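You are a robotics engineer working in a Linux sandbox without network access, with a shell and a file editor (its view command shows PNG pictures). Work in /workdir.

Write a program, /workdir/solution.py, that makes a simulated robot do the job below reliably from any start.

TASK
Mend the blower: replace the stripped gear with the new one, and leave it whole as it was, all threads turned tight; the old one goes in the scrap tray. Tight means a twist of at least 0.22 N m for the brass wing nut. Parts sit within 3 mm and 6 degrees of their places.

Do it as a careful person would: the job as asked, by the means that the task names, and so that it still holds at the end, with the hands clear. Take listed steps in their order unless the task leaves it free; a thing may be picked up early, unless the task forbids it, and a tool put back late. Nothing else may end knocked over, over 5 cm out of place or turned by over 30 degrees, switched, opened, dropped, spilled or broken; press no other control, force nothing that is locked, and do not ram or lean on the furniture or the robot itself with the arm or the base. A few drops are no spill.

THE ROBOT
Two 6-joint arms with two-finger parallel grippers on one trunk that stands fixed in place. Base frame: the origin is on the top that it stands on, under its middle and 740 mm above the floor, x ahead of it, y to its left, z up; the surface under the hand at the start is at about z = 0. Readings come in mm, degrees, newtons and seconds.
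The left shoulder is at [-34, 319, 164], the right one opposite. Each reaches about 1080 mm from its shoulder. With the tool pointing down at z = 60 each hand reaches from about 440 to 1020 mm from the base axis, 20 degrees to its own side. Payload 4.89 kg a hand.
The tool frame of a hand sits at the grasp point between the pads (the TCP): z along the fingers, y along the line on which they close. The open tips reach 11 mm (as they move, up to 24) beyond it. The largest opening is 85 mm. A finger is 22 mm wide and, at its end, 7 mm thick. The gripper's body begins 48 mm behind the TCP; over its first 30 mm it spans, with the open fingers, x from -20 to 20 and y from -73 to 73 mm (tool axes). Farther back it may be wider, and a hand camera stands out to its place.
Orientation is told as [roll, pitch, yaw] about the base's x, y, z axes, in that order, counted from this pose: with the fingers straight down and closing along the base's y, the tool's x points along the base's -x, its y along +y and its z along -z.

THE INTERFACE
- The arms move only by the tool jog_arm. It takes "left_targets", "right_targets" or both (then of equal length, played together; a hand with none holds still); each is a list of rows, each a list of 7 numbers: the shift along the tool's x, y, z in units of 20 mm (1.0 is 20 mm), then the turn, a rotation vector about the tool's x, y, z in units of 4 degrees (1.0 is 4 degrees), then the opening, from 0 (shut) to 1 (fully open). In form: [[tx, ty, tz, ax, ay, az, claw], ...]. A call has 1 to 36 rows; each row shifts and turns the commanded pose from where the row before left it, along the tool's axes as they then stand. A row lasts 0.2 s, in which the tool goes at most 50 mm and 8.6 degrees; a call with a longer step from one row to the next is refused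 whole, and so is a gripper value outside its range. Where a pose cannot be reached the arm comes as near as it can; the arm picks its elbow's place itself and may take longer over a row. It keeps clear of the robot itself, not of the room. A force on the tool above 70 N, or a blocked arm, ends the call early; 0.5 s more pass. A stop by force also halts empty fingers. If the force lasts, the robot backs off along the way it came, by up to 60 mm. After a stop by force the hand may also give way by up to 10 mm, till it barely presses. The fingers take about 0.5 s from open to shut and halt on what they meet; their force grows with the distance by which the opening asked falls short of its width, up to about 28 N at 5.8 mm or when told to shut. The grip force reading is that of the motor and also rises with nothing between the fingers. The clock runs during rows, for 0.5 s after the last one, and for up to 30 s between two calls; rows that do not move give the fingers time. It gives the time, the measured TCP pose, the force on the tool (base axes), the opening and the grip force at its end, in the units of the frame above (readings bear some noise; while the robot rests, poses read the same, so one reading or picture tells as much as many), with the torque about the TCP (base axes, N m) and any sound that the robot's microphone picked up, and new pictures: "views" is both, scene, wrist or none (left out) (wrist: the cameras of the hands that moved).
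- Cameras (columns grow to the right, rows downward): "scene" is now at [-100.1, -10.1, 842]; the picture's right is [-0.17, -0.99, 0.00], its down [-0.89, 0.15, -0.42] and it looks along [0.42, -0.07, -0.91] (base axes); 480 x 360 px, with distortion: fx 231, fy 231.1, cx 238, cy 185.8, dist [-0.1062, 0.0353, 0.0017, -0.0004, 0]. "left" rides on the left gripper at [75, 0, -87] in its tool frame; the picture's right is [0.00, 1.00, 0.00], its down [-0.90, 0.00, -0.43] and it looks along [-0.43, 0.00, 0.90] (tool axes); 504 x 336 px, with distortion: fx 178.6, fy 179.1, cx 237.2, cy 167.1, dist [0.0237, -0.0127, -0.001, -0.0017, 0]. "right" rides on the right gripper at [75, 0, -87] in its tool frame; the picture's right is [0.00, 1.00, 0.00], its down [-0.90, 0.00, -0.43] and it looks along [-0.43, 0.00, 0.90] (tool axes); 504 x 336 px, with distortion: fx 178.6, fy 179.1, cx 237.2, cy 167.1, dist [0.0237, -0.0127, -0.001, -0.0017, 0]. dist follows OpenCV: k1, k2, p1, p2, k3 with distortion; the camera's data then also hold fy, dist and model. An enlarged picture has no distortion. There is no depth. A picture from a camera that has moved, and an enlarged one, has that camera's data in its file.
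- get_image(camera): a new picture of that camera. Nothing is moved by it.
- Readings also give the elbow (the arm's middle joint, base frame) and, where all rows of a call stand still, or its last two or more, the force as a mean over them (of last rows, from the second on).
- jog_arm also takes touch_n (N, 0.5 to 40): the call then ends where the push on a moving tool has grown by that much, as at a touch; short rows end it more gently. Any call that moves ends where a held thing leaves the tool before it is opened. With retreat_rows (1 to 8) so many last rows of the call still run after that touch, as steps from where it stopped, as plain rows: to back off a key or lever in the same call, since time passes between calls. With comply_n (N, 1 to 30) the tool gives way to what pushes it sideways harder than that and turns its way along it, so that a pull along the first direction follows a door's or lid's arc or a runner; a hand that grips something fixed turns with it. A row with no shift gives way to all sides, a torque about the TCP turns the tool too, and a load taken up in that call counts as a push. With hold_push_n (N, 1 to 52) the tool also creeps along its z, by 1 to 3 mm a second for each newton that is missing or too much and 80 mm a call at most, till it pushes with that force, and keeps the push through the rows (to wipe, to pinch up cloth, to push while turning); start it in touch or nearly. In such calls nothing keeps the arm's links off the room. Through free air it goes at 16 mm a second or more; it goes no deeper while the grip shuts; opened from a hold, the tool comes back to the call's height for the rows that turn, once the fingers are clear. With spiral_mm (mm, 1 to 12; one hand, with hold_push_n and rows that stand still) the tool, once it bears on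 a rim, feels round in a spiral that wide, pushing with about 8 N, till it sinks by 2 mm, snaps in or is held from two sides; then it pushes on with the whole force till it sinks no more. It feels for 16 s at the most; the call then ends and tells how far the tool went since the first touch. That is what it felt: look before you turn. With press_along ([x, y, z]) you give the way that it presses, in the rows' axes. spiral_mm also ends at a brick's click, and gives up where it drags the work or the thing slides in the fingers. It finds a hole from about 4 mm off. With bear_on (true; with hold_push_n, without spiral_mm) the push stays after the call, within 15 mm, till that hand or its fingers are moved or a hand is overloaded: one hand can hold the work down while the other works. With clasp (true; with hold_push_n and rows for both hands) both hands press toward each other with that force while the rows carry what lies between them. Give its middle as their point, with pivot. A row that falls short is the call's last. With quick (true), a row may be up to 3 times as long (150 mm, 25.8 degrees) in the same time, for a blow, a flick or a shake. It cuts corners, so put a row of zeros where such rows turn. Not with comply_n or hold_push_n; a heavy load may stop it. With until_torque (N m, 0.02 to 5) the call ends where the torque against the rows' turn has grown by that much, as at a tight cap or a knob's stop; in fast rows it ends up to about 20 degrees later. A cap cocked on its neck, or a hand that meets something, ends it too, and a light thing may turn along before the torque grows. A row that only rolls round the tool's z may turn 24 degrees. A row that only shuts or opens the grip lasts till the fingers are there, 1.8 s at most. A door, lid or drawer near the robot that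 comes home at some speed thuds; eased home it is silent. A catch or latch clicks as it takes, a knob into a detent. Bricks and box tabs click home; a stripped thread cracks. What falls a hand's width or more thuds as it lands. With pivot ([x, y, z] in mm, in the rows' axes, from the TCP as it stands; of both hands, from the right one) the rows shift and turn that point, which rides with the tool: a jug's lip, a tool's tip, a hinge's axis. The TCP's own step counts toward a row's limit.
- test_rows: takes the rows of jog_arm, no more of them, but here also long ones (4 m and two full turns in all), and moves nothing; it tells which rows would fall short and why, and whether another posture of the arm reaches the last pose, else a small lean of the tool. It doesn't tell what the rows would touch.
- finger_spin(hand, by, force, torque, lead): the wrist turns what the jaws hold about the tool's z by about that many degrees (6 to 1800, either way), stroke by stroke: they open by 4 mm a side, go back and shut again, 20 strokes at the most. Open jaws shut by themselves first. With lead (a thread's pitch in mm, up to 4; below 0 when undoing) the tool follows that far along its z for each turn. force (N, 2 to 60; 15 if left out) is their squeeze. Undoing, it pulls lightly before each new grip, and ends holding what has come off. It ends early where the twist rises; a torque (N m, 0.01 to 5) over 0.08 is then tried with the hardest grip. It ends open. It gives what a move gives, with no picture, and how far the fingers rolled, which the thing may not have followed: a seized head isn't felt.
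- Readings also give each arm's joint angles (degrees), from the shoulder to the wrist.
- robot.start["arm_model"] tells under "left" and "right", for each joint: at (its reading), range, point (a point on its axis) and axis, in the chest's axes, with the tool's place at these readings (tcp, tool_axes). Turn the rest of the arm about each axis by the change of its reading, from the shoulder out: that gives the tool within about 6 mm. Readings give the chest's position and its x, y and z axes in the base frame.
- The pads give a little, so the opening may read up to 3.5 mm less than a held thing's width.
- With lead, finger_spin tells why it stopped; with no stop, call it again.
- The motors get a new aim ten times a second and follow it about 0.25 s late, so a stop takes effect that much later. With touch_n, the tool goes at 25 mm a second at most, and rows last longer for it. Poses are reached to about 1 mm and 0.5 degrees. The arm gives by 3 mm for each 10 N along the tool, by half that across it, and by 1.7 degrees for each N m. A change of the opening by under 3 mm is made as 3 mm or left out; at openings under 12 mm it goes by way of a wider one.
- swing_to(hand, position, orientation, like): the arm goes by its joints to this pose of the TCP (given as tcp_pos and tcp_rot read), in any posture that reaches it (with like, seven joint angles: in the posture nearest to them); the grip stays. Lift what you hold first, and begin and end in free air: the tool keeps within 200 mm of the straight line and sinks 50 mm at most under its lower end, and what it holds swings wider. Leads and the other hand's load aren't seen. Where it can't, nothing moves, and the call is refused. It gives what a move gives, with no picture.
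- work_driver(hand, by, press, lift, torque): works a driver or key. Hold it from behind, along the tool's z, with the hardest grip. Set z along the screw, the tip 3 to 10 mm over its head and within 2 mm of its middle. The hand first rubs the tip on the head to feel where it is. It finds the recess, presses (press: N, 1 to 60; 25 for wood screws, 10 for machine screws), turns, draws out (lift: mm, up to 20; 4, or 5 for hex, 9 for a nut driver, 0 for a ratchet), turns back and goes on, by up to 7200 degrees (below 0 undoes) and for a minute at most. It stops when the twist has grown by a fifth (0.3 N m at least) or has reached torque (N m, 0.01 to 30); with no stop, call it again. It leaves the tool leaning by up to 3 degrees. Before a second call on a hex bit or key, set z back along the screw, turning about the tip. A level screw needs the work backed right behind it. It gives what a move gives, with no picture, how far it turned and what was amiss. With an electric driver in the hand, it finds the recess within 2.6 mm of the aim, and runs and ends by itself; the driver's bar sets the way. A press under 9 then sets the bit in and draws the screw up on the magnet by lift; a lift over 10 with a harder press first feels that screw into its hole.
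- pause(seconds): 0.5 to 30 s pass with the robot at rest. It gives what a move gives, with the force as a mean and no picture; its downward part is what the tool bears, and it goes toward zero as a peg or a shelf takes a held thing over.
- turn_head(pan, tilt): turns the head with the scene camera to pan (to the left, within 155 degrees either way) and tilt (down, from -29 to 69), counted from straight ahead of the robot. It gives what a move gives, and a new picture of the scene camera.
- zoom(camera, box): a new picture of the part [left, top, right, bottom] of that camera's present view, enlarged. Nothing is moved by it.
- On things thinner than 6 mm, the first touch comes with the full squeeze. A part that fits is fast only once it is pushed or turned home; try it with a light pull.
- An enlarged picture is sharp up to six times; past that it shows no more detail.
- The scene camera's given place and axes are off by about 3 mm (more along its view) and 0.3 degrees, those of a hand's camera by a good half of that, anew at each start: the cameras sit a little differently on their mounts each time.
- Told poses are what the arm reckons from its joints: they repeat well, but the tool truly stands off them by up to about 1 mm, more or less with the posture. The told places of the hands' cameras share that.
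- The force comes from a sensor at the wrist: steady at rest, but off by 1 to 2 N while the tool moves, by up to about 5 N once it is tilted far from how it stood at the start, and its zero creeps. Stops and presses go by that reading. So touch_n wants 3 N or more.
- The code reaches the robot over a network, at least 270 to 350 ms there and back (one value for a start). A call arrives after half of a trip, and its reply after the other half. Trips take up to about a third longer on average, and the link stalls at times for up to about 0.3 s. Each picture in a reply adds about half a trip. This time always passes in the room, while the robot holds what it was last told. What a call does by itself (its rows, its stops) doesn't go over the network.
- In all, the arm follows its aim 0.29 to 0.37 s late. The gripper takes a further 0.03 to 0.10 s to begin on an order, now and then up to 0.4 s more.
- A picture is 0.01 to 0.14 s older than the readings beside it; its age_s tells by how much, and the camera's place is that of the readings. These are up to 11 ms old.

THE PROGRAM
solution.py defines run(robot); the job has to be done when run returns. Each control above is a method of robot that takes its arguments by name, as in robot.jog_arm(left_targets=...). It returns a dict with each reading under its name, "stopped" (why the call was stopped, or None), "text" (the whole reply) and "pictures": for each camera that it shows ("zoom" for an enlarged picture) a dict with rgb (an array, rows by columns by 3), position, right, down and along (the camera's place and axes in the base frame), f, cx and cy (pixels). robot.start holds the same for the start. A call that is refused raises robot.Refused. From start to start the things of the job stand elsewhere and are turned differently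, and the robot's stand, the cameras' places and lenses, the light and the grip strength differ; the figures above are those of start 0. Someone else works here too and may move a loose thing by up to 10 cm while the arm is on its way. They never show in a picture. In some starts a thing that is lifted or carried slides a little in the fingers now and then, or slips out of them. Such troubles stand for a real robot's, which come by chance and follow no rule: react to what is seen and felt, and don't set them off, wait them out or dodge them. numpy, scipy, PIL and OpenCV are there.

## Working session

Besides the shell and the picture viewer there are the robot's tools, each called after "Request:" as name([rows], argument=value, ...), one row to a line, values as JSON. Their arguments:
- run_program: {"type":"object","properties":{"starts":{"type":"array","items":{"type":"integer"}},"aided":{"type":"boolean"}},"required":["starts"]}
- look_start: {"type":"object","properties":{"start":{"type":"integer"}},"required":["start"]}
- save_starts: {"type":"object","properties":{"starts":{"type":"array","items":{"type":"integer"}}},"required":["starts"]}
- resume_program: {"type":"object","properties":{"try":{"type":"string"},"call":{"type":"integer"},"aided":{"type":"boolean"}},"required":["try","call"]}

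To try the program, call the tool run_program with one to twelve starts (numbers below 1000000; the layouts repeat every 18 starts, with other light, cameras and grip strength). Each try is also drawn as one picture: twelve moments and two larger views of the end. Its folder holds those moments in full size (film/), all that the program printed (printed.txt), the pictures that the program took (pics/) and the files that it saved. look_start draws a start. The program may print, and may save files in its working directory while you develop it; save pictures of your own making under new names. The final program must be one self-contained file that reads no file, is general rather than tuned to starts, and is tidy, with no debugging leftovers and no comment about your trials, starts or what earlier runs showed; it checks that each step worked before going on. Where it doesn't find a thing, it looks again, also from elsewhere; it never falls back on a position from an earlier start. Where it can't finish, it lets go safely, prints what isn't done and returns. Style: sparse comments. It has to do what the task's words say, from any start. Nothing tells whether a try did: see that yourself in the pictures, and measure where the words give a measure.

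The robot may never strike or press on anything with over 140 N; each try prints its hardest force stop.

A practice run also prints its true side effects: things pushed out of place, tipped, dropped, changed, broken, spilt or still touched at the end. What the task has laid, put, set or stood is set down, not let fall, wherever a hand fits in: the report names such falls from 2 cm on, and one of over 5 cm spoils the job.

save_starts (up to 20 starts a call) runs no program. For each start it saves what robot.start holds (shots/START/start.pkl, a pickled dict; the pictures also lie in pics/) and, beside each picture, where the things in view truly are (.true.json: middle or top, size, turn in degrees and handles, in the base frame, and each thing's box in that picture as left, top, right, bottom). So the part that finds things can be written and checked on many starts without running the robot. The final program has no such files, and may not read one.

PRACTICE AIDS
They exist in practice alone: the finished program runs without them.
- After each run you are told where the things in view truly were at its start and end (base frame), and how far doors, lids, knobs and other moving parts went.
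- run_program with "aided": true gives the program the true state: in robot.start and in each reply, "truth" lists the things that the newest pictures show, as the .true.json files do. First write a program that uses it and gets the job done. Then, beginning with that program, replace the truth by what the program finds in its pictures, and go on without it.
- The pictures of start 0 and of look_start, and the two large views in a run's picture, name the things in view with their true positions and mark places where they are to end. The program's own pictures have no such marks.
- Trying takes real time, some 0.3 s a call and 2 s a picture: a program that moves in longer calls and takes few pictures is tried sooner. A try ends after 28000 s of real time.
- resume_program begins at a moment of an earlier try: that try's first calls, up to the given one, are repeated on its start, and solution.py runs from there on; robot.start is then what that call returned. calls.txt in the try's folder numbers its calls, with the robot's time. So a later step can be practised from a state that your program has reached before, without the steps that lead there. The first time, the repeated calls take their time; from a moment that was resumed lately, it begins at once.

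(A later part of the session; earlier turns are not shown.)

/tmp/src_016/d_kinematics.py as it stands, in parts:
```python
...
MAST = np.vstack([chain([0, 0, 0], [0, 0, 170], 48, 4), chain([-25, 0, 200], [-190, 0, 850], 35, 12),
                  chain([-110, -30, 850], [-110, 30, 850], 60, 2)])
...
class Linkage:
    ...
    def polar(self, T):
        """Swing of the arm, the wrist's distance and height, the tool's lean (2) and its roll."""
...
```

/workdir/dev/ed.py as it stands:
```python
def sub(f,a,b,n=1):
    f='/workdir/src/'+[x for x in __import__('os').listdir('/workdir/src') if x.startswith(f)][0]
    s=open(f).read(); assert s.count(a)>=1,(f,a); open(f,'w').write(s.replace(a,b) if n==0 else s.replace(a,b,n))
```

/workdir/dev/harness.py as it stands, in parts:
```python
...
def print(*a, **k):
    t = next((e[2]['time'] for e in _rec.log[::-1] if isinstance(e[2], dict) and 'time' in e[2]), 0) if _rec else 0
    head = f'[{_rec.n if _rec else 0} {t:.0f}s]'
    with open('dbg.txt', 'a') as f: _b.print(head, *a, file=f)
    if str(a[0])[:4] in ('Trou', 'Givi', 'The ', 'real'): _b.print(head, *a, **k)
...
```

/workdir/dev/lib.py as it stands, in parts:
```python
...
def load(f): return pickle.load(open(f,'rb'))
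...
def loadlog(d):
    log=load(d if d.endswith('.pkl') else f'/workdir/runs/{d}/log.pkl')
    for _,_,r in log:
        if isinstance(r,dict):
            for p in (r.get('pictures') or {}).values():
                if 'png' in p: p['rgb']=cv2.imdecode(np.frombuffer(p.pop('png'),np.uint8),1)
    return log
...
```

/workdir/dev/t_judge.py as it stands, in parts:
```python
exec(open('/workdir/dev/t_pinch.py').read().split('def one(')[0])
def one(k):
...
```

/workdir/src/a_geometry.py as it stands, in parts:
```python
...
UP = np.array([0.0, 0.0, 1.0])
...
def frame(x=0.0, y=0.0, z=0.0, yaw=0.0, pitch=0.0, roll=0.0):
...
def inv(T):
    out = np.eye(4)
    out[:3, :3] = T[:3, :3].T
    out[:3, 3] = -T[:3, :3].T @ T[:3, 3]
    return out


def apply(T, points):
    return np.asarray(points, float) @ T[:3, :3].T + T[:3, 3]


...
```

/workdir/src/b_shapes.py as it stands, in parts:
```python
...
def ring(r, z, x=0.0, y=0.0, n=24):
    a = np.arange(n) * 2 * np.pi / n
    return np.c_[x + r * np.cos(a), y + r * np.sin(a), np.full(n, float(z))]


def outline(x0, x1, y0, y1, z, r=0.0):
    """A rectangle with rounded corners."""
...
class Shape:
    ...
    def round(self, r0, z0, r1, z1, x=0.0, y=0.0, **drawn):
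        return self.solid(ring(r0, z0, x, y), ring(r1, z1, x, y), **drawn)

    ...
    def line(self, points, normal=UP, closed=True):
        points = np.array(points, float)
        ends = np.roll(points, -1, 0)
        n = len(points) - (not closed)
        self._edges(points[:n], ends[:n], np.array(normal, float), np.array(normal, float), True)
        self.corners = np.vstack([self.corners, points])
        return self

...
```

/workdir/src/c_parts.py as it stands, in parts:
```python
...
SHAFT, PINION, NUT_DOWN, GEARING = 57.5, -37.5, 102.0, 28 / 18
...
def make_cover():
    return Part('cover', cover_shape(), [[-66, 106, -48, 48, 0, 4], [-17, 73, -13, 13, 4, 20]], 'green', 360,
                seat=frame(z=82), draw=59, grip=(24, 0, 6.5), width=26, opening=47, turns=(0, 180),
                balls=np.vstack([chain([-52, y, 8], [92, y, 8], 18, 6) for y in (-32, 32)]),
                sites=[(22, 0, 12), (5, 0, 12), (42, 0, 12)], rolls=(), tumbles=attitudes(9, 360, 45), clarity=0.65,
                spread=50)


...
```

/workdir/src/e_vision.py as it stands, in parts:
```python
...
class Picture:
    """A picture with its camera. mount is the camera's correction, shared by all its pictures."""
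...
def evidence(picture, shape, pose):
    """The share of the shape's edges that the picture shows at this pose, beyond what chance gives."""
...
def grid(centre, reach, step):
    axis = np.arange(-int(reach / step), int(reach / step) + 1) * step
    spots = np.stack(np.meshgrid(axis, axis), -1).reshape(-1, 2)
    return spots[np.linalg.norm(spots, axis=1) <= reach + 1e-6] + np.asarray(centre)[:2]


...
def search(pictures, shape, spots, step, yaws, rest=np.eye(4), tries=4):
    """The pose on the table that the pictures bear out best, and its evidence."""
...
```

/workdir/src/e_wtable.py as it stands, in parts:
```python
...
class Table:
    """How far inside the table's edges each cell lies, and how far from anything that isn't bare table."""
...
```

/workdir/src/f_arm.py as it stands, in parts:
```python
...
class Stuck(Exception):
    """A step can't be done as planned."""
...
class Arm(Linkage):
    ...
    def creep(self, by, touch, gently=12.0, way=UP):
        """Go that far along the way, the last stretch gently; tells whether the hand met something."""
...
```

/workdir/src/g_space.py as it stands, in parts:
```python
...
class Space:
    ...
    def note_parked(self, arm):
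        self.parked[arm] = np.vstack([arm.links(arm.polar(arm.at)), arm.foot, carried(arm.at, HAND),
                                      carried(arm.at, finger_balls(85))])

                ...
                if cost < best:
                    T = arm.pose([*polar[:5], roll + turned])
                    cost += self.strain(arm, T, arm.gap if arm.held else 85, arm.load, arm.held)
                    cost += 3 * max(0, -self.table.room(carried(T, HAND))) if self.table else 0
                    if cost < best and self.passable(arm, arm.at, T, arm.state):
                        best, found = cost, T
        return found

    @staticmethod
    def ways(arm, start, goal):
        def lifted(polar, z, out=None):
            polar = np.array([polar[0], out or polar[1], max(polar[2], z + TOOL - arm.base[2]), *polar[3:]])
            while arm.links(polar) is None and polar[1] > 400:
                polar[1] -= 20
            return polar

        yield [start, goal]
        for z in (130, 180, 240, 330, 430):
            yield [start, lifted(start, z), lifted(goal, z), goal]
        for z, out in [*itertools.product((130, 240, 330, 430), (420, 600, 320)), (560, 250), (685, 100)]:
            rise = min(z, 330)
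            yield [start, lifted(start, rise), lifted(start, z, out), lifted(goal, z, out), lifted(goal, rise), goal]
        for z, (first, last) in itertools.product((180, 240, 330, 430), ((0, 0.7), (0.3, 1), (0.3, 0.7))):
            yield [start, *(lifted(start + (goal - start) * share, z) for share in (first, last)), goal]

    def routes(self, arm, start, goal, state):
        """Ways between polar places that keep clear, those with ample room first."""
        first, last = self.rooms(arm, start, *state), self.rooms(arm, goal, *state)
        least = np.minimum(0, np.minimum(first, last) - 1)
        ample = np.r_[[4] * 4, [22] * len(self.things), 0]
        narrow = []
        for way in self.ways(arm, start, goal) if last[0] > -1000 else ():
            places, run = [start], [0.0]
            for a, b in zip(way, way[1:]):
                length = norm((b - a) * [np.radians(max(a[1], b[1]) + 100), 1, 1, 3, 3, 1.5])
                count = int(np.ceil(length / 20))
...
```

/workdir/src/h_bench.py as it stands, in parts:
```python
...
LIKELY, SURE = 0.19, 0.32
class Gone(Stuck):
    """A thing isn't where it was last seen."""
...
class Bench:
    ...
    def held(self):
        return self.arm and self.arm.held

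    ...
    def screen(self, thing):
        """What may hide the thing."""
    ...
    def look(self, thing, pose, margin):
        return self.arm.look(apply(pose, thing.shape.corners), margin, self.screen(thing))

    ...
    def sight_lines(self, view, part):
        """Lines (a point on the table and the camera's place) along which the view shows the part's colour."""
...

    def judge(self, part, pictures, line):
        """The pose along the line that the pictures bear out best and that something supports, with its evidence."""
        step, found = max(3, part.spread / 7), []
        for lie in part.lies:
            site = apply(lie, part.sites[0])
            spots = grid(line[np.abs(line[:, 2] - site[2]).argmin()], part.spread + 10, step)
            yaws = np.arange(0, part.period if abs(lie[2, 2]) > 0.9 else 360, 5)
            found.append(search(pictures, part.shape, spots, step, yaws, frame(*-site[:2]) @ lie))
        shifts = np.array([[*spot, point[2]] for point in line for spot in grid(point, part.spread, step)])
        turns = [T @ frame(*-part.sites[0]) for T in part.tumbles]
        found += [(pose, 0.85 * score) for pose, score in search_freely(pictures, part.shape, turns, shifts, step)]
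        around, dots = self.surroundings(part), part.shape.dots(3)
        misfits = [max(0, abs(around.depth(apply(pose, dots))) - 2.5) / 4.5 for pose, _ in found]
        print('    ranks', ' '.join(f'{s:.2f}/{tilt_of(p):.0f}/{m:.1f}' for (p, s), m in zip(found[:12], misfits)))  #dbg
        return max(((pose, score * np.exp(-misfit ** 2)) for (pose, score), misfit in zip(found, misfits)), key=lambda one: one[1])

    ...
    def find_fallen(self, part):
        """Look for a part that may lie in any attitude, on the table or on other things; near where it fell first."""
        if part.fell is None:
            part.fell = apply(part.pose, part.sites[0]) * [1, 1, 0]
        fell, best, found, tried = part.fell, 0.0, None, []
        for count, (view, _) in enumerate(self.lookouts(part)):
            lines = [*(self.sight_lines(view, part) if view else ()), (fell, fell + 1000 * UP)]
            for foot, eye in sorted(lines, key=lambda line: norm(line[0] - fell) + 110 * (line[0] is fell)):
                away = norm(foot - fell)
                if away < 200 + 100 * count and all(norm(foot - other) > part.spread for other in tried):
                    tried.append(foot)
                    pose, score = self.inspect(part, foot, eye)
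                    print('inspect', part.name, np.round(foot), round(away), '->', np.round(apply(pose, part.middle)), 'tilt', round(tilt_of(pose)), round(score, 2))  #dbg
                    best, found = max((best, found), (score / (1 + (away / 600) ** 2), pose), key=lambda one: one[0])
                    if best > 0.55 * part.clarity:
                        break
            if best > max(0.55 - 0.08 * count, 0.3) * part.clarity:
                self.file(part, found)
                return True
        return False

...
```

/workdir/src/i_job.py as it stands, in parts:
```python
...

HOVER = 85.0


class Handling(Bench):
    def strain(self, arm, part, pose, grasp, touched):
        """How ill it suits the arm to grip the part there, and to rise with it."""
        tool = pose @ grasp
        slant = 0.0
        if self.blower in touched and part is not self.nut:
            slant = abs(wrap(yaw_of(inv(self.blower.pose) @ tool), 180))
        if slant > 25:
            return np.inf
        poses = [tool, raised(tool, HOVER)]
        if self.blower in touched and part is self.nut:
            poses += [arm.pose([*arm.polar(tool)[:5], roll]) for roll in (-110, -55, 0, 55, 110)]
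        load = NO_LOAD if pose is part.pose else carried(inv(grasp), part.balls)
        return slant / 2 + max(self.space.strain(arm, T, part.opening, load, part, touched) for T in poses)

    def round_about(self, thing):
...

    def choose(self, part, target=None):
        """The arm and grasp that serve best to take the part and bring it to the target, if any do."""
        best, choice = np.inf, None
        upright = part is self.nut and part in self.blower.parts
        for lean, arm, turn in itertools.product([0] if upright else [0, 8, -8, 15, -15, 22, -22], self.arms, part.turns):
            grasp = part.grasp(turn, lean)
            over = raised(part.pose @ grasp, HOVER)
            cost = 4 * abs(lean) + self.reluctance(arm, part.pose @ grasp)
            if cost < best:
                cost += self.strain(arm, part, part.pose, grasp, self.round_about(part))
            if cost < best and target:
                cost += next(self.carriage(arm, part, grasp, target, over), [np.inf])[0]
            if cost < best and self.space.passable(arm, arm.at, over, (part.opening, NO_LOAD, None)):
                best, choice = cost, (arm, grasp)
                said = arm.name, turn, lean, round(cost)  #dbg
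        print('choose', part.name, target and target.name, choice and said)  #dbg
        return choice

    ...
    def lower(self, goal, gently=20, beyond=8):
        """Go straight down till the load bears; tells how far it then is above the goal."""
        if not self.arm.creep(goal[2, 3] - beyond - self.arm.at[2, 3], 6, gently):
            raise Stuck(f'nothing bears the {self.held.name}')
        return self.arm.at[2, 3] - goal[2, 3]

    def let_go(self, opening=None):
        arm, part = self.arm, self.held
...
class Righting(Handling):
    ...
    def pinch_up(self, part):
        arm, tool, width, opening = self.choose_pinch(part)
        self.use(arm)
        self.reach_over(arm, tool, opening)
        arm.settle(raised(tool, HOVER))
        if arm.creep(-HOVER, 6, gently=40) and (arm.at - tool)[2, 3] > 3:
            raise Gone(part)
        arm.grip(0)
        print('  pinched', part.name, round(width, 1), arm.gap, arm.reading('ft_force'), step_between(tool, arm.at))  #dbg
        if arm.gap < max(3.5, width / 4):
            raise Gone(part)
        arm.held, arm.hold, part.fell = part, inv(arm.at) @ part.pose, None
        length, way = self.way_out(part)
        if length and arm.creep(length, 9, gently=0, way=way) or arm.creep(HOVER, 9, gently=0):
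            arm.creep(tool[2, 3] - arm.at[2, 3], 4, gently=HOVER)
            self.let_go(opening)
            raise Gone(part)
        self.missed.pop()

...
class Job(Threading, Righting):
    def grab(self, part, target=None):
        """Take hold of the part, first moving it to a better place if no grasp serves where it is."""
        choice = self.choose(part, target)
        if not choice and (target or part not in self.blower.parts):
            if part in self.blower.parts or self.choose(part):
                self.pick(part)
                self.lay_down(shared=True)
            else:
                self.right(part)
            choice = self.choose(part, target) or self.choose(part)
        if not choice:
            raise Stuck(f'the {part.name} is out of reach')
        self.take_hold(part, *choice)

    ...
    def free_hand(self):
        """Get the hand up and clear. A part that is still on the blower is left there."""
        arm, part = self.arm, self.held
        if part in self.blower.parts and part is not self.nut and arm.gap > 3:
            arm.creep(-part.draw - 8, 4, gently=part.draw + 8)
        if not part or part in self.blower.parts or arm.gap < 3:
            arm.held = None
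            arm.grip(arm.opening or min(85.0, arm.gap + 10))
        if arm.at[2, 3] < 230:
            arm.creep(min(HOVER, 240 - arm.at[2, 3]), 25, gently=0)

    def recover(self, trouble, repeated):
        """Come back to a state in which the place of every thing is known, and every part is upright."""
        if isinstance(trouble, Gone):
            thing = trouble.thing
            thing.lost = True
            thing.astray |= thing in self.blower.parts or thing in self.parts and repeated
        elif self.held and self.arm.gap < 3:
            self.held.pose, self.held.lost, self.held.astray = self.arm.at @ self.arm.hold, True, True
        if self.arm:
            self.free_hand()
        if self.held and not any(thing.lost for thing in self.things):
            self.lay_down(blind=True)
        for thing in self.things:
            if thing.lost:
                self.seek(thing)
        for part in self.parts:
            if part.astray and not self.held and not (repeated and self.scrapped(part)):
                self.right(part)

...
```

```bash
cd /workdir && cat dev/t_plan.py; cat dev/harness.py; for r in runs/015_* runs/016_* runs/018_* runs/019_*; do echo "== $r $(grep -h 'choose' $r/dbg.txt | sed 's/.*choose //' | tr -d "()'," | awk '{printf "%s; ", $0}')"; done
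```

```text
from lib import *
LAY=load('lay.pkl')
L=loadlog('011_start54')
class R:
    Refused=Exception
    start=L[0][2]
import io,contextlib
for i in range(18):
    T=LAY[i]; J=Job(R); J.link.readings=L[5][2]
    for a in J.arms: J.space.note_parked(a)
    J.place(J.blower,frame(*T['brass wing nut']['centre'][:2],0,T['brass wing nut']['yaw']))
    J.new.pose=frame(*T['new gear']['centre'][:2],0,T['new gear']['yaw'])
    t=T['scrap tray']; J.tray.pose=frame(*(t.get('top') or t['centre'])[:2],0,t['yaw'])
    t=T['leaflet']; J.leaflet.pose=frame(*t['centre'][:2],0,t['yaw']+90)@frame(-96.5)
    t0=time.time(); f=io.StringIO()
    with contextlib.redirect_stdout(f):
        for part,tg in ((J.crank,None),(J.nut,None),(J.cover,None),(J.old,J.tray),(J.new,J.blower)):
            c=J.choose(part,tg)
            if c: J.arm=c[0]; c[0].calibrated=True
            else: J.choose(part,None)
            if part in J.blower.parts: del J.blower.parts[part]; part.pose=None; J.blower.update()
    print(i,f.getvalue().replace('choose ','').replace(' None (',' (').replace('\n',' | ').replace("'",''),round(time.time()-t0,1))


# ================= dev harness
import pickle as _pk, time as _time, os as _os, traceback as _tb
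_real_run = run
class _Rec:
    def __init__(s, robot):
        s.robot, s.Refused, s.log, s.past, s.n = robot, robot.Refused, [], [], 0
        s.start = robot.start
        if REPLAY:
            old = _inflate(_pk.load(open(REPLAY[0], 'rb'))); s.start = old[0][2]; s.past = old[1:REPLAY[1] + 1]
        s.log.append(('start', {}, s.start))
    def __getattr__(s, name):
        def call(**k):
            s.n += 1
            if s.past:
                n0, k0, r = s.past.pop(0)
                assert n0 == name, ('replay diverged', s.n, n0, name)
                s.log.append((n0, k0, r))
            else:
                try: r = getattr(s.robot, name)(**k)
                except s.Refused as e: r = e
                s.log.append((name, k, r if isinstance(r, dict) else str(r)))
            if not isinstance(r, dict): raise s.Refused(str(r))
            return r
        return call
import builtins as _b
_rec = None
def print(*a, **k):
    t = next((e[2]['time'] for e in _rec.log[::-1] if isinstance(e[2], dict) and 'time' in e[2]), 0) if _rec else 0
    head = f'[{_rec.n if _rec else 0} {t:.0f}s]'
    with open('dbg.txt', 'a') as f: _b.print(head, *a, file=f)
    if str(a[0])[:4] in ('Trou', 'Givi', 'The ', 'real'): _b.print(head, *a, **k)
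def run(robot):
    global _rec
    np.set_printoptions(precision=2, suppress=True, linewidth=200)
    _rec = _Rec(robot); t0 = _time.time()
    try: _real_run(_rec)
    except Exception: print('Trouble BUG', _tb.format_exc())
    finally:
        for _, _, r in _rec.log:
            if isinstance(r, dict):
                for p in (r.get('pictures') or {}).values():
                    if isinstance(p.get('rgb'), np.ndarray): p['png'] = cv2.imencode('.png', p.pop('rgb'))[1].tobytes()
        _pk.dump(_rec.log, open('log.pkl', 'wb'))
        print('real', round(_time.time() - t0), 'cpu', round(_time.process_time()))
def _inflate(log):
    for _, _, r in log:
        if isinstance(r, dict):
            for p in (r.get('pictures') or {}).values():
                if 'png' in p: p['rgb'] = cv2.imdecode(np.frombuffer(p.pop('png'), np.uint8), 1)
    return log
== runs/015_start183 crank None left 0 0 40; wing nut None left 270 0 7; cover None left 0 0 0; stripped gear scrap tray right 180 0 41; new gear blower left 240 -8 78; cover blower left 0 0 0; wing nut blower left 90 0 5; wing nut None left 90 0 7; crank blower left 0 0 0; 
== runs/015_start188 crank None right 180 0 40; wing nut None right 90 0 4; cover None right 180 0 0; stripped gear scrap tray right 180 -8 37; new gear blower right 340 0 0; cover blower right 180 0 0; wing nut blower right 90 0 4; wing nut None right 90 0 4; crank blower right 180 0 0; 
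== runs/015_start189 crank None right 180 0 41; wing nut None right 90 0 4; cover None right 180 0 1; stripped gear scrap tray right 180 0 1; new gear blower left 200 0 75; cover blower left 180 0 7; wing nut blower left 270 0 7; wing nut None left 270 0 4; crank blower left 180 0 8; 
== runs/015_start191 crank None left 0 0 16; wing nut None left 90 0 4; cover None left 0 0 1; stripped gear scrap tray left 0 0 1; new gear blower left 340 0 17; cover blower left 0 0 1; wing nut blower left 90 0 4; wing nut None left 90 0 4; crank blower left 0 0 7; 
== runs/015_start194 crank None left 0 0 15; wing nut None left 270 0 4; cover None left 0 0 0; stripped gear scrap tray left 0 8 33; new gear blower left 140 -8 55; cover blower left 0 0 0; cover blower left 0 0 0; cover blower left 0 0 1; wing nut blower left 270 0 4; wing nut None left 270 0 4; crank blower left 0 0 1; crank blower left 0 0 1; 
== runs/015_start195 crank None left 0 0 40; wing nut None left 270 0 4; cover None left 0 0 0; stripped gear scrap tray left 0 0 0; new gear blower left 280 0 1; cover blower left 0 0 0; wing nut blower left 270 0 4; wing nut None left 270 0 4; wing nut None left 90 0 4; wing nut None left 90 0 4; wing nut None left 90 0 4; wing nut None left 90 0 4; wing nut None left 90 0 4; 
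== runs/016_start195 crank None left 0 0 40; wing nut None left 90 0 6; cover None left 0 0 0; stripped gear scrap tray left 0 0 0; new gear blower left 280 0 2; cover blower left 0 0 0; wing nut blower left 270 0 6; wing nut None left 90 0 6; crank blower left 0 0 1; 
== runs/016_start198 crank None left 0 0 40; wing nut None left 90 0 6; cover None left 0 0 0; stripped gear scrap tray left 0 0 0; new gear blower left 240 -8 33; cover blower left 0 0 0; wing nut blower left 90 0 6; wing nut None left 90 0 6; crank blower left 0 0 0; 
== runs/016_start199 crank None left 0 0 40; wing nut None left 90 0 6; cover None left 0 0 0; stripped gear scrap tray left 0 0 6; stripped gear scrap tray left 180 0 10; new gear blower left 280 0 0; cover blower left 0 0 2; wing nut blower left 270 0 19; wing nut None left 90 0 6; crank blower left 0 0 0; 
== runs/016_start200 crank None right 180 0 40; wing nut None right 90 0 6; cover None right 180 0 0; stripped gear scrap tray right 180 -8 32; new gear blower right 20 8 32; cover blower right 180 0 2; wing nut blower right 270 0 6; wing nut None right 90 0 6; crank blower right 180 0 5; 
== runs/016_start202 crank None right 180 0 40; wing nut None right 90 0 6; cover None right 180 0 0; stripped gear scrap tray right 180 0 0; new gear blower left 220 0 53; cover blower right 180 0 27; cover blower right 180 0 4; 
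== runs/016_start203 crank None left 0 0 40; wing nut None left 90 0 6; cover None left 0 0 0; stripped gear scrap tray left 0 8 33; new gear blower left 280 0 0; cover blower left 0 0 0; wing nut blower left 90 0 6; wing nut None left 90 0 6; crank blower left 0 0 1; 
== runs/016_start204 crank None right 180 0 40; wing nut None right 90 0 6; cover None right 180 0 0; stripped gear scrap tray right 180 -8 32; new gear blower left 260 0 42; new gear blower left 260 0 42; cover blower right 180 0 25; wing nut blower right 270 0 6; wing nut None right 90 0 6; crank blower right 180 0 0; 
== runs/016_start205 crank None left 0 0 40; wing nut None left 90 0 6; cover None left 0 0 0; cover None left 0 0 0; stripped gear scrap tray right 180 0 43; new gear blower right 320 8 45; new gear blower right 320 8 45; new gear blower right 320 8 45; new gear blower right 320 8 45; new gear blower right 320 8 45; new gear blower right 320 8 45; 
== runs/016_start208 crank None left 0 0 40; wing nut None left 90 0 6; cover None left 0 0 1; stripped gear scrap tray right 180 0 41; new gear blower right 320 15 61; cover blower right 180 0 10; wing nut blower right 90 0 8; wing nut None right 90 0 6; crank blower right 180 0 8; 
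== runs/016_start211 crank None right 180 0 40; wing nut None right 90 0 6; cover None right 180 0 0; stripped gear scrap tray right 180 0 0; new gear blower left 200 -8 89; new gear blower left 300 0 4; cover blower left 180 0 5; wing nut blower left 90 0 7; wing nut None left 90 0 6; crank blower left 180 0 8; 
== runs/016_start214 crank None left 0 0 40; wing nut None left 270 0 31; cover None left 0 0 0; stripped gear scrap tray left 0 0 0; new gear blower left 280 0 1; cover blower left 0 0 0; cover blower left 0 0 1; wing nut blower left 270 0 6; wing nut None left 270 0 6; crank blower None; crank None None; crank blower None; crank None None; crank blower None; crank None None; crank blower None; crank None None; crank blower None; crank None None; crank blower None; crank None None; 
== runs/016_start215 crank None left 0 0 40; wing nut None left 90 0 6; cover None left 0 0 0; 
== runs/018_start14 crank None left 0 0 15; wing nut None left 270 0 6; cover None left 0 0 0; stripped gear scrap tray left 0 8 33; new gear blower left 160 -8 56; new gear blower left 320 0 12; cover blower left 0 0 0; wing nut blower left 270 0 6; wing nut None left 270 0 6; crank blower left 0 0 0; 
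== runs/018_start16 crank None left 0 0 40; wing nut None left 270 0 6; cover None left 0 0 0; stripped gear scrap tray left 0 0 0; new gear blower left 280 0 1; cover blower left 0 0 0; cover blower left 0 0 0; wing nut blower left 270 0 6; wing nut None left 270 0 6; crank blower left 0 0 1; crank blower left 0 0 2; 
== runs/018_start4 crank None right 180 0 40; wing nut None right 90 0 6; cover None right 180 0 0; stripped gear scrap tray right 180 0 0; new gear blower left 200 0 56; 
== runs/018_start7 crank None left 0 0 40; wing nut None left 90 0 6; cover None left 0 0 0; stripped gear scrap tray right 180 0 43; 
== runs/019_start11 crank None left 0 0 41; wing nut None left 90 0 6; cover None left 0 0 1; stripped gear scrap tray left 0 0 1; stripped gear scrap tray left 280 0 0; new gear blower left 180 0 21; cover blower left 0 0 1; wing nut blower left 90 0 10; wing nut None left 90 0 6; crank blower left 0 0 1; 
== runs/019_start2 crank None right 180 0 40; wing nut None right 90 0 6; cover None right 180 0 0; stripped gear scrap tray right 180 0 0; new gear blower right 40 8 33; new gear None right 40 0 1; new gear blower right 40 0 0; cover blower right 180 0 0; wing nut blower right 270 0 6; wing nut None right 90 0 6; crank blower right 180 0 11; crank blower right 180 0 41; 
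== runs/019_start22 crank None right 180 0 40; wing nut None right 90 0 6; cover None right 180 0 0; stripped gear scrap tray right 180 -8 32; stripped gear scrap tray right 180 -8 32; stripped gear scrap tray right 60 -8 32; new gear blower left 220 0 50; cover blower right 180 0 40; wing nut blower right 270 0 6; wing nut None right 90 0 6; crank blower right 180 0 0; crank blower right 180 0 25; 
== runs/019_start25 crank None left 0 0 40; wing nut None left 90 0 6; cover None left 0 0 0; stripped gear scrap tray right 180 0 43; stripped gear scrap tray right 60 0 25; new gear blower left 260 -22 118; new gear blower left 240 -22 131; new gear blower left 260 -22 136; new gear blower left 260 -22 135; cover blower left 0 0 0; cover blower left 0 0 0; cover blower left 0 0 0; cover blower left 0 0 0; wing nut blower left 90 0 6; wing nut None left 270 0 6; crank blower left 0 0 0; 
== runs/019_start35 crank None left 0 0 40; wing nut None left 90 0 6; cover None left 0 0 0; stripped gear scrap tray left 0 8 32; stripped gear scrap tray left 320 8 33; new gear blower left 280 0 4; new gear None left 320 0 0; new gear blower left 300 0 4; cover blower left 0 0 4; cover blower left 0 0 0; wing nut blower left 270 0 6; wing nut None left 90 0 6; crank blower left 0 0 0; 
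== runs/019_start4 crank None right 180 0 40; wing nut None right 90 0 6; cover None right 180 0 0; stripped gear scrap tray right 180 0 0; new gear blower left 200 0 56; new gear blower left 300 0 2; cover blower right 180 0 32; wing nut blower right 270 0 6; wing nut None right 90 0 6; crank blower right 180 0 0; 
== runs/019_start7 crank None left 0 0 40; wing nut None left 90 0 6; cover None left 0 0 0; stripped gear scrap tray right 180 0 43; stripped gear scrap tray right 20 0 0; new gear blower left 240 -22 156; new gear blower left 220 -8 36; cover blower left 0 0 0; wing nut blower left 270 0 14; wing nut None left 270 0 6; crank blower left 0 0 0; 
== runs/019_start9 crank None right 180 0 41; wing nut None right 90 0 6; wing nut None right 90 0 6; cover None right 180 0 1; stripped gear scrap tray right 180 0 1; new gear blower left 200 0 75; cover blower left 180 0 7; wing nut blower left 90 0 9; wing nut None left 90 0 6; crank blower left 180 0 6; 
```

```bash
cd /workdir && cp -r src /tmp/src_019 && cat > /tmp/e1.py <<'EOF'
import sys; sys.path.insert(0,'/workdir/dev')
from ed import sub
# cover grip near the shaft's hole
sub('c_', "grip=(24, 0, 6.5)", "grip=(45, 0, 6.5)")
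# fingers left on the stud
sub('i_', '''class Handling(Bench):
    def strain(''', '''class Handling(Bench):
    @property
    def slipped(self):
        """Whether the fingers are shut on nothing, or on the bare stud or shaft."""
        x, y, z = apply(inv(self.blower.pose) @ self.arm.at, [0, 0, 20])
        return self.arm.gap < (15 if min(abs(x), abs(x - SHAFT)) < 16 and abs(y) < 10 and z < 141 else 3)

    def strain(''')
sub('i_', '''            raise Stuck(f'nothing bears the {self.held.name}')
''', '''            raise Stuck(f'nothing bears the {self.held.name}')
        if self.slipped:
            raise Stuck(f'the {self.held.name} has slipped out')
''')
sub('i_', "part is not self.nut and arm.gap > 3:", "part is not self.nut and not self.slipped:")
sub('i_', "if not part or part in self.blower.parts or arm.gap < 3:", "if not part or part in self.blower.parts or self.slipped:")
sub('i_', "elif self.held and self.arm.gap < 3:", "elif self.held and self.slipped:")
# leans
sub('i_', "HOVER = 85.0\n", "HOVER = 85.0\nLEANS = (0, 8, -8, 15, -15, 22, -22)\n")
sub('i_', "def choose(self, part, target=None):", "def choose(self, part, target=None, leans=LEANS):")
sub('i_', "[0] if upright else [0, 8, -8, 15, -15, 22, -22], self.arms", "[0] if upright else leans, self.arms")
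sub('i_', '''        """Take hold of the part, first moving it to a better place if no grasp serves where it is."""
        choice = self.choose(part, target)
''', '''        """Take hold of the part, first moving it to a better place if no firm grasp serves where it is."""
        choice = self.choose(part, target, LEANS[:3] if target else LEANS)
''')
# pinch descent
sub('i_', '''        if arm.creep(-HOVER, 6, gently=40) and (arm.at - tool)[2, 3] > 3:
            raise Gone(part)
''', '''        if all(arm.creep((tool - arm.at)[2, 3], 6, gently=40) for _ in range(2)) and (arm.at - tool)[2, 3] > 3:
            raise Gone(part)
''')
# wide outline lead
sub('h_', '''    def judge(self, part, pictures, line):
        """The pose along the line that the pictures bear out best and that something supports, with its evidence."""
        step, found = max(3, part.spread / 7), []
        for lie in part.lies:
            site = apply(lie, part.sites[0])
            spots = grid(line[np.abs(line[:, 2] - site[2]).argmin()], part.spread + 10, step)
            yaws = np.arange(0, part.period if abs(lie[2, 2]) > 0.9 else 360, 5)
            found.append(search(pictures, part.shape, spots, step, yaws, frame(*-site[:2]) @ lie))
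''', '''    @staticmethod
    def lying(part, pictures, line, reach):
        """The best pose near the line, with its evidence, for each way in which the part can lie on the table."""
        step = max(3, part.spread / 7)
        for lie in part.lies:
            site = apply(lie, part.sites[0])
            spots = grid(line[np.abs(line[:, 2] - site[2]).argmin()], reach, step)
            yaws = np.arange(0, part.period if abs(lie[2, 2]) > 0.9 else 360, 5)
            yield search(pictures, part.shape, spots, step, yaws, frame(*-site[:2]) @ lie)

    def outline_near(self, part, spot):
        """Upright lines through the places round the spot where the hand's camera shows the part's outline."""
        picture = self.arm.look(ring(100 + part.radius, 0, *spot[:2]), 0, self.screen(part))
        found = [pose for pose, score in self.lying(part, [picture], spot[None], 100) if score > LIKELY]
        return [(foot, foot + 1000 * UP) for foot in (apply(pose, part.sites[0]) * [1, 1, 0] for pose in found)]

    def judge(self, part, pictures, line):
        """The pose along the line that the pictures bear out best and that something supports, with its evidence."""
        step, found = max(3, part.spread / 7), list(self.lying(part, pictures, line, part.spread + 10))
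''')
sub('h_', '''            lines = [*(self.sight_lines(view, part) if view else ()), (fell, fell + 1000 * UP)]
''', '''            lines = [*(self.sight_lines(view, part) if view else ()), (fell, fell + 1000 * UP)]
            if view and not count:
                lines += self.outline_near(part, fell)
''')
EOF
python /tmp/e1.py && cat dev/lib.py && cat dev/t_judge.py
```

```text
import glob, pickle, json, sys, time
for _f in sorted(glob.glob('/workdir/src/*.py')): exec(compile(open(_f).read(), _f, 'exec'))
def load(f): return pickle.load(open(f,'rb'))
def truths(i):
    T={}
    for f in glob.glob(f'/workdir/shots/{i}/pics/*.true.json'):
        for t in json.load(open(f))['things']: T[t['name']]=t
    return T
def sheet(ims,cols,out='/tmp/m.png'):
    ims=[i if i.ndim==3 else np.dstack([i]*3) for i in ims]
    h=max(i.shape[0] for i in ims); w=max(i.shape[1] for i in ims)
    W=np.zeros((h*((len(ims)+cols-1)//cols),w*cols,3),np.uint8)
    for k,i in enumerate(ims): W[h*(k//cols):h*(k//cols)+i.shape[0],w*(k%cols):w*(k%cols)+i.shape[1]]=i
    cv2.imwrite(out,W)
def overlay(p,items,up=1,gamma=0.65):
    im=cv2.resize((255*(p.rgb/max(np.percentile(p.rgb,99.5),1)).clip(0,1)**gamma).astype(np.uint8)[...,::-1],None,fx=up,fy=up,interpolation=cv2.INTER_CUBIC)
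    for shape,T in items:
        _,uv,_=p.trace(shape,T,700)
        for u,v in (uv+0.5)*up-0.5: cv2.circle(im,(int(round(u)),int(round(v))),1 if up>1 else 0,(255,0,255),-1)
    return im
def label(im,t):
    im=np.ascontiguousarray(im); cv2.putText(im,t,(4,16),0,0.5,(0,255,255),1); return im
def loadlog(d):
    log=load(d if d.endswith('.pkl') else f'/workdir/runs/{d}/log.pkl')
    for _,_,r in log:
        if isinstance(r,dict):
            for p in (r.get('pictures') or {}).values():
                if 'png' in p: p['rgb']=cv2.imdecode(np.frombuffer(p.pop('png'),np.uint8),1)
    return log
np.set_printoptions(precision=2, suppress=True, linewidth=200)
def sightings(pattern='*'):
    for f in sorted(glob.glob(f'/workdir/dev/h/{pattern}.pkl')):
        recs=load(f)
        for r in recs:
            r['run']=f.split('/')[-1][:-4]; sc=Shape(); sc.solids=r['solids']; r['pic']=Picture(r['data'],r['mount'],sc)
        yield from recs
def part_named(n): return {'cover':make_cover,'wing nut':make_nut,'crank':make_crank}.get(n,lambda:make_gear(n,'gold' if 'new' in n else 'brown',.5 if 'new' in n else .35))()
def blower_of(r): return Blower({part_named(n):l for n,l in r['parts'].items()})
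exec(open('/workdir/dev/t_pinch.py').read().split('def one(')[0])
def one(k):
    rec,pose0=RECS[k]; L=rec['L']
    J,part=setup(rec,pose0); f=io.StringIO(); t0=time.time()
    pics=[]
    for n,at,gap in rec['views'][1:]:
        sc=J.surroundings(part); sc.add(gripper_shape(gap),at,drawn=False)
        pics.append(Picture(L[n][2]['pictures']['zoom'],rec['mount'],sc))
    c=apply(pose0,part.sites[0])+np.r_[np.random.default_rng(k).normal(0,4,2),0]
    line=np.array([[*c[:2],z] for z in np.arange(5,150,4.5)]); line = line[(line[:, 2] < 60) | (J.blower.distances(np.c_[line, np.zeros(len(line))]) < 60)]
    with contextlib.redirect_stdout(f):
        pose,score=J.judge(part,pics,line); J.file(part,pose)
        far=line+[0,0,0]; far[:,:2]+=[45,-45]
        _,false=J.judge(part,pics,far)
    o=f.getvalue().split('\n')
    print(rec['run'][4:],part.name,len(pics),'score',round(score,2),'false',round(false,2),'tilt',round(tilt_of(pose)),'err',np.round(apply(pose,part.middle)-rec['truth']['centre'],1) if part.name!='crank' else np.round(apply(pose,part.sites[0])),o[1].split('seated')[1][:30],'\n   ',o[0][10:100],round(time.time()-t0),flush=True)
    return label(overlay(pics[0],[(part.shape,pose)]),rec['run'])
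RECS=[]
for n in sys.argv[1:]:
    P=load(f'/workdir/dev/fallen_{n}.pkl')
    RECS+=[(r,P[r['run']]) for r in drops({'gear':'stripped'}.get(n,n)) if r['run'] in P and len(r['views'])>1]
with Pool(2) as P: sheet(P.map(one,range(len(RECS)),1),4)
```

```bash
cd /workdir/dev && cat t_survey.py | head -40; python - <<'EOF'
from lib import *
LAY=load('lay.pkl')
for i in range(18):
    print(i,'; '.join(f"{n} {np.round((t.get('centre') or t.get('top'))[:2]).astype(int)} {t.get('yaw')}" for n,t in LAY[i].items() if n in('brass wing nut','new gear','scrap tray','leaflet')), [n for n in LAY[i] if n not in('brass wing nut','new gear','scrap tray','leaflet')] if i<2 else '')
EOF
ls ../runs | grep 014
```

```text
from lib import *
A={'left':Linkage([60,420,164]),'right':Linkage([60,-420,164])}
ims=[]
pics=[(d[-2:],loadlog(d+'/log.pkl')) for d in sorted(glob.glob('/workdir/runs/011*'))]
pics=[(n,L[5][2]['pictures']['scene'],None) for n,L in pics if len(L)>6]
for i in (18,19,21,36,39,45,9,16,26,47,2,5,35,24): s=load(f'/workdir/shots/{i}/start.pkl'); pics.append((str(i),s['pictures']['scene'],s))
for n,d,s in pics:
    p=Picture(d)
    q=lambda h: Arm.PARK if s is None else A[h].polar(frame(*s[h+'_tcp_pos'])@FLIP)
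    balls=np.vstack([MAST]+[np.vstack([a.foot,a.links(q(h))]) for h,a in A.items()])
    t0=time.time(); t=Table(p,balls); m=tints(p,0); 
    uv=p.pixels(np.dstack([CELLS,0*CELLS[...,0]])).astype(np.float32); im=cv2.remap(p.rgb,uv,None,1)[...,::-1].copy()
    im[m['green']]=(0,255,0); im[m['red']]=(255,0,255); im[m['gold']]=(0,160,255)
    im[abs(t.inside)<5]=(255,255,0); im[abs(t.open)<5]=(0,0,255)
    ims.append(label(cv2.resize(im[::-1,::-1],None,fx=.75,fy=.75,interpolation=cv2.INTER_AREA),n))
sheet(ims,6)
0 new gear [ 290 -424] -108.0; brass wing nut [ 221 -217] -84.0; scrap tray [327 320] -90.0; leaflet [ 598 -369] -86.0 ['blower housing', 'crank wheel', 'gear cover', 'hand crank']
1 new gear [ 419 -315] -43.0; brass wing nut [ 315 -103] -46.0; scrap tray [108  77] -48.0; leaflet [581 -25] -41.0 ['blower housing', 'crank wheel', 'gear cover', 'hand crank']
2 new gear [ 259 -270] -100.0; brass wing nut [359 152] -143.0; scrap tray [327 420] -90.0; leaflet [ 619 -315] -86.0 
3 new gear [ 226 -452] -96.0; brass wing nut [174   2] -87.0; scrap tray [227 320] -90.0; leaflet [ 437 -381] -93.0 
4 new gear [ 214 -368] -88.0; brass wing nut [309 142] -144.0; scrap tray [327 420] -90.0; leaflet [ 645 -163] -94.0 
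5 new gear [ 272 -359] -93.0; brass wing nut [208 105] -67.0; scrap tray [277 370] -90.0; leaflet [ 575 -353] -94.0 
6 new gear [ 166 -286] -100.0; brass wing nut [464 155] -150.0; scrap tray [327 420] -90.0; leaflet [ 630 -259] -92.0 
7 new gear [ 265 -528] -92.0; brass wing nut [ 194 -203] -77.0; scrap tray [177 270] -90.0; leaflet [ 500 -444] -98.0 
8 new gear [ 360 -306] -92.0; brass wing nut [337 158] -110.0; scrap tray [277 470] -90.0; leaflet [ 632 -206] -90.0 
9 new gear [ 202 -371] -96.0; brass wing nut [ 303 -249] -135.0; scrap tray [277 270] -90.0; leaflet [ 607 -373] -83.0 
10 new gear [ 262 -504] -90.0; brass wing nut [217   9] -87.0; scrap tray [177 270] -90.0; leaflet [ 441 -450] -92.0 
11 new gear [ 304 -390] -70.0; brass wing nut [ 250 -279] -107.0; scrap tray [204  21] -106.0; leaflet [593 -47] -34.0 
12 new gear [ 296 -378] -104.0; brass wing nut [ 207 -154] -55.0; scrap tray [277 270] -90.0; leaflet [ 522 -412] -82.0 
13 new gear [ 168 -341] -97.0; brass wing nut [260 127] -118.0; scrap tray [277 420] -90.0; leaflet [ 621 -185] -91.0 
14 new gear [ 292 -302] -85.0; brass wing nut [ 193 -210] -36.0; scrap tray [277 370] -90.0; leaflet [ 556 -351] -102.0 
15 new gear [ 285 -354] -90.0; brass wing nut [ 242 -134] -49.0; scrap tray [296 132] 180.0; leaflet [ 622 -238] -93.0 
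16 new gear [ 364 -338] -76.0; brass wing nut [ 203 -215] -35.0; scrap tray [272  75] -147.0; leaflet [ 591 -277] -105.0 
17 new gear [ 394 -208] -60.0; brass wing nut [224 -87] -38.0; scrap tray [ 14 173] 28.0; leaflet [496  47] -41.0 
014_start1
014_start10
014_start106
014_start11
014_start14
014_start17
014_start27
014_start3
014_start33
014_start34
014_start65
014_start7
```

```bash
cd /workdir/dev && cat > mk_tables.py <<'EOF'
from lib import *
out={}
for d in sorted(glob.glob('/workdir/runs/01[5679]_*')):
    i=int(d.split('start')[1])%18
    if i in out: continue
    L=loadlog(d+'/log.pkl')
    class R: Refused=Exception; start=L[0][2]
    J=Job(R)
    k=[n for n,e in enumerate(L) if e[0]=='turn_head'][1]
    J.link.readings=L[k][2]
    for a in J.arms: J.space.note_parked(a)
    t=Table(Picture(L[k][2]['pictures']['scene']),np.vstack([*J.space.parked.values(),MAST]))
    st={key:v for key,v in L[0][2].items() if key!='truth'}; rd={key:v for key,v in L[k][2].items() if key not in('pictures','truth')}
    out[i]=dict(box=t.box,start=st,readings=rd); print(i,np.round(t.box),[np.round(a.polar(a.at)) for a in J.arms],[a.base for a in J.arms])
pickle.dump(out,open('tables.pkl','wb'))
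EOF
python mk_tables.py
```

```text
3 [263. -55. 616. 452. 892.] [array([ 44.,  98., 763.,   0.,  -0.,  -0.]), array([ 45., 101., 763.,  -0.,   0.,   0.])] [array([ 60. , 420.2, 163.9]), array([  60. , -419.8,  163.9])]
8 [324. 343. 487. 868.  44.] [array([ 46., 104., 763.,  -0.,   0.,   2.]), array([ 46., 103., 763.,  -0.,   0.,   1.])] [array([ 60. , 419.9, 163.8]), array([  60. , -420.1,  163.8])]
9 [ 334. -111.  457.  606.   17.] [array([ 45.,  99., 763.,   0.,   0.,  -0.]), array([ 45., 100., 763.,  -0.,  -0.,   0.])] [array([ 60. , 420.1, 164. ]), array([  60. , -419.9,  164. ])]
11 [219. -71. 442. 610. 437.] [array([ 39., 101., 762.,  -0.,   0.,   0.]), array([ 45.,  98., 763.,  -0.,  -0.,  -0.])] [array([ 60. , 420. , 164.1]), array([  60. , -420. ,  164.1])]
14 [321.   4. 602. 445. 893.] [array([ 35., 100., 763.,  -0.,   0.,   0.]), array([ 45., 101., 763.,   0.,   0.,  -0.])] [array([ 59.9, 420.1, 163.9]), array([  59.9, -419.9,  163.9])]
15 [375.  42. 457. 609.  13.] [array([ 45., 102., 763.,  -0.,   0.,   0.]), array([ 45., 101., 763.,  -0.,   0.,   0.])] [array([ 60. , 420.1, 164.2]), array([  60. , -419.9,  164.2])]
0 [370. -41. 452. 611. -12.] [array([ 39.,  99., 763.,  -0.,  -0.,   0.]), array([ 45., 102., 763.,  -0.,   0.,   0.])] [array([ 59.9, 420. , 164.1]), array([  59.9, -420. ,  164.1])]
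1 [151.   9. 440. 603. 446.] [array([ 34., 100., 763.,  -0.,  -0.,   1.]), array([ 45., 101., 763.,  -0.,   0.,   0.])] [array([ 59.8, 420. , 164. ]), array([  59.8, -420. ,  164. ])]
2 [369.  57. 607. 457. 900.] [array([ 44.,  98., 764.,   0.,   0.,  -1.]), array([ 45., 101., 763.,  -0.,   0.,   0.])] [array([ 60.1, 420. , 164.1]), array([  60.1, -420. ,  164.1])]
4 [359.  55. 442. 604.  -3.] [array([ 45., 101., 763.,  -0.,   0.,   0.]), array([ 44.,  97., 763.,   0.,   0.,  -1.])] [array([ 60.1, 420.1, 164.1]), array([  60.1, -419.9,  164.1])]
5 [316.  -9. 584. 437. 891.] [array([ 45., 101., 763.,   0.,   0.,   1.]), array([ 46., 101., 763.,  -0.,   0.,   0.])] [array([ 60. , 420.1, 163.8]), array([  60. , -419.9,  163.8])]
6 [586.  44. 687. 627.  -6.] [array([ 45., 102., 762.,  -0.,   0.,   1.]), array([ 46., 102., 763.,  -0.,  -0.,   2.])] [array([ 59.9, 420. , 164. ]), array([  59.9, -420. ,  164. ])]
7 [ 223. -101.  610.  448.  895.] [array([ 45., 101., 763.,  -0.,   0.,   1.]), array([ 45., 100., 763.,  -0.,   0.,  -0.])] [array([ 60. , 419.9, 163.8]), array([  60. , -420.1,  163.8])]
10 [224. -98. 614. 449. 898.] [array([ 44.,  99., 763.,   0.,   0.,  -1.]), array([ 45., 102., 763.,  -0.,   0.,   1.])] [array([ 59.8, 420.1, 164. ]), array([  59.8, -419.9,  164. ])]
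13 [340.  46. 477. 613.  23.] [array([ 45., 100., 763.,   0.,  -0.,   0.]), array([ 39., 100., 763.,  -0.,  -0.,   0.])] [array([ 60. , 420.3, 163.9]), array([  60. , -419.7,  163.9])]
16 [356. -46. 608. 441. 879.] [array([ 43.,  99., 763.,   0.,   0.,  -0.]), array([ 45., 100., 763.,  -0.,  -0.,   0.])] [array([ 60., 420., 164.]), array([  60., -420.,  164.])]
17 [ 75.  81. 437. 601. 451.] [array([ 44.,  98., 763.,   0.,  -0.,  -1.]), array([ 45., 100., 763.,  -0.,   0.,   1.])] [array([ 60. , 419.9, 164. ]), array([  60. , -420.1,  164. ])]
12 [ 320. -111.  625.  457.  888.] [array([ 46., 102., 763.,  -0.,   0.,   1.]), array([ 46., 102., 763.,  -0.,   0.,   1.])] [array([ 60. , 420. , 163.9]), array([  60. , -420. ,  163.9])]
```

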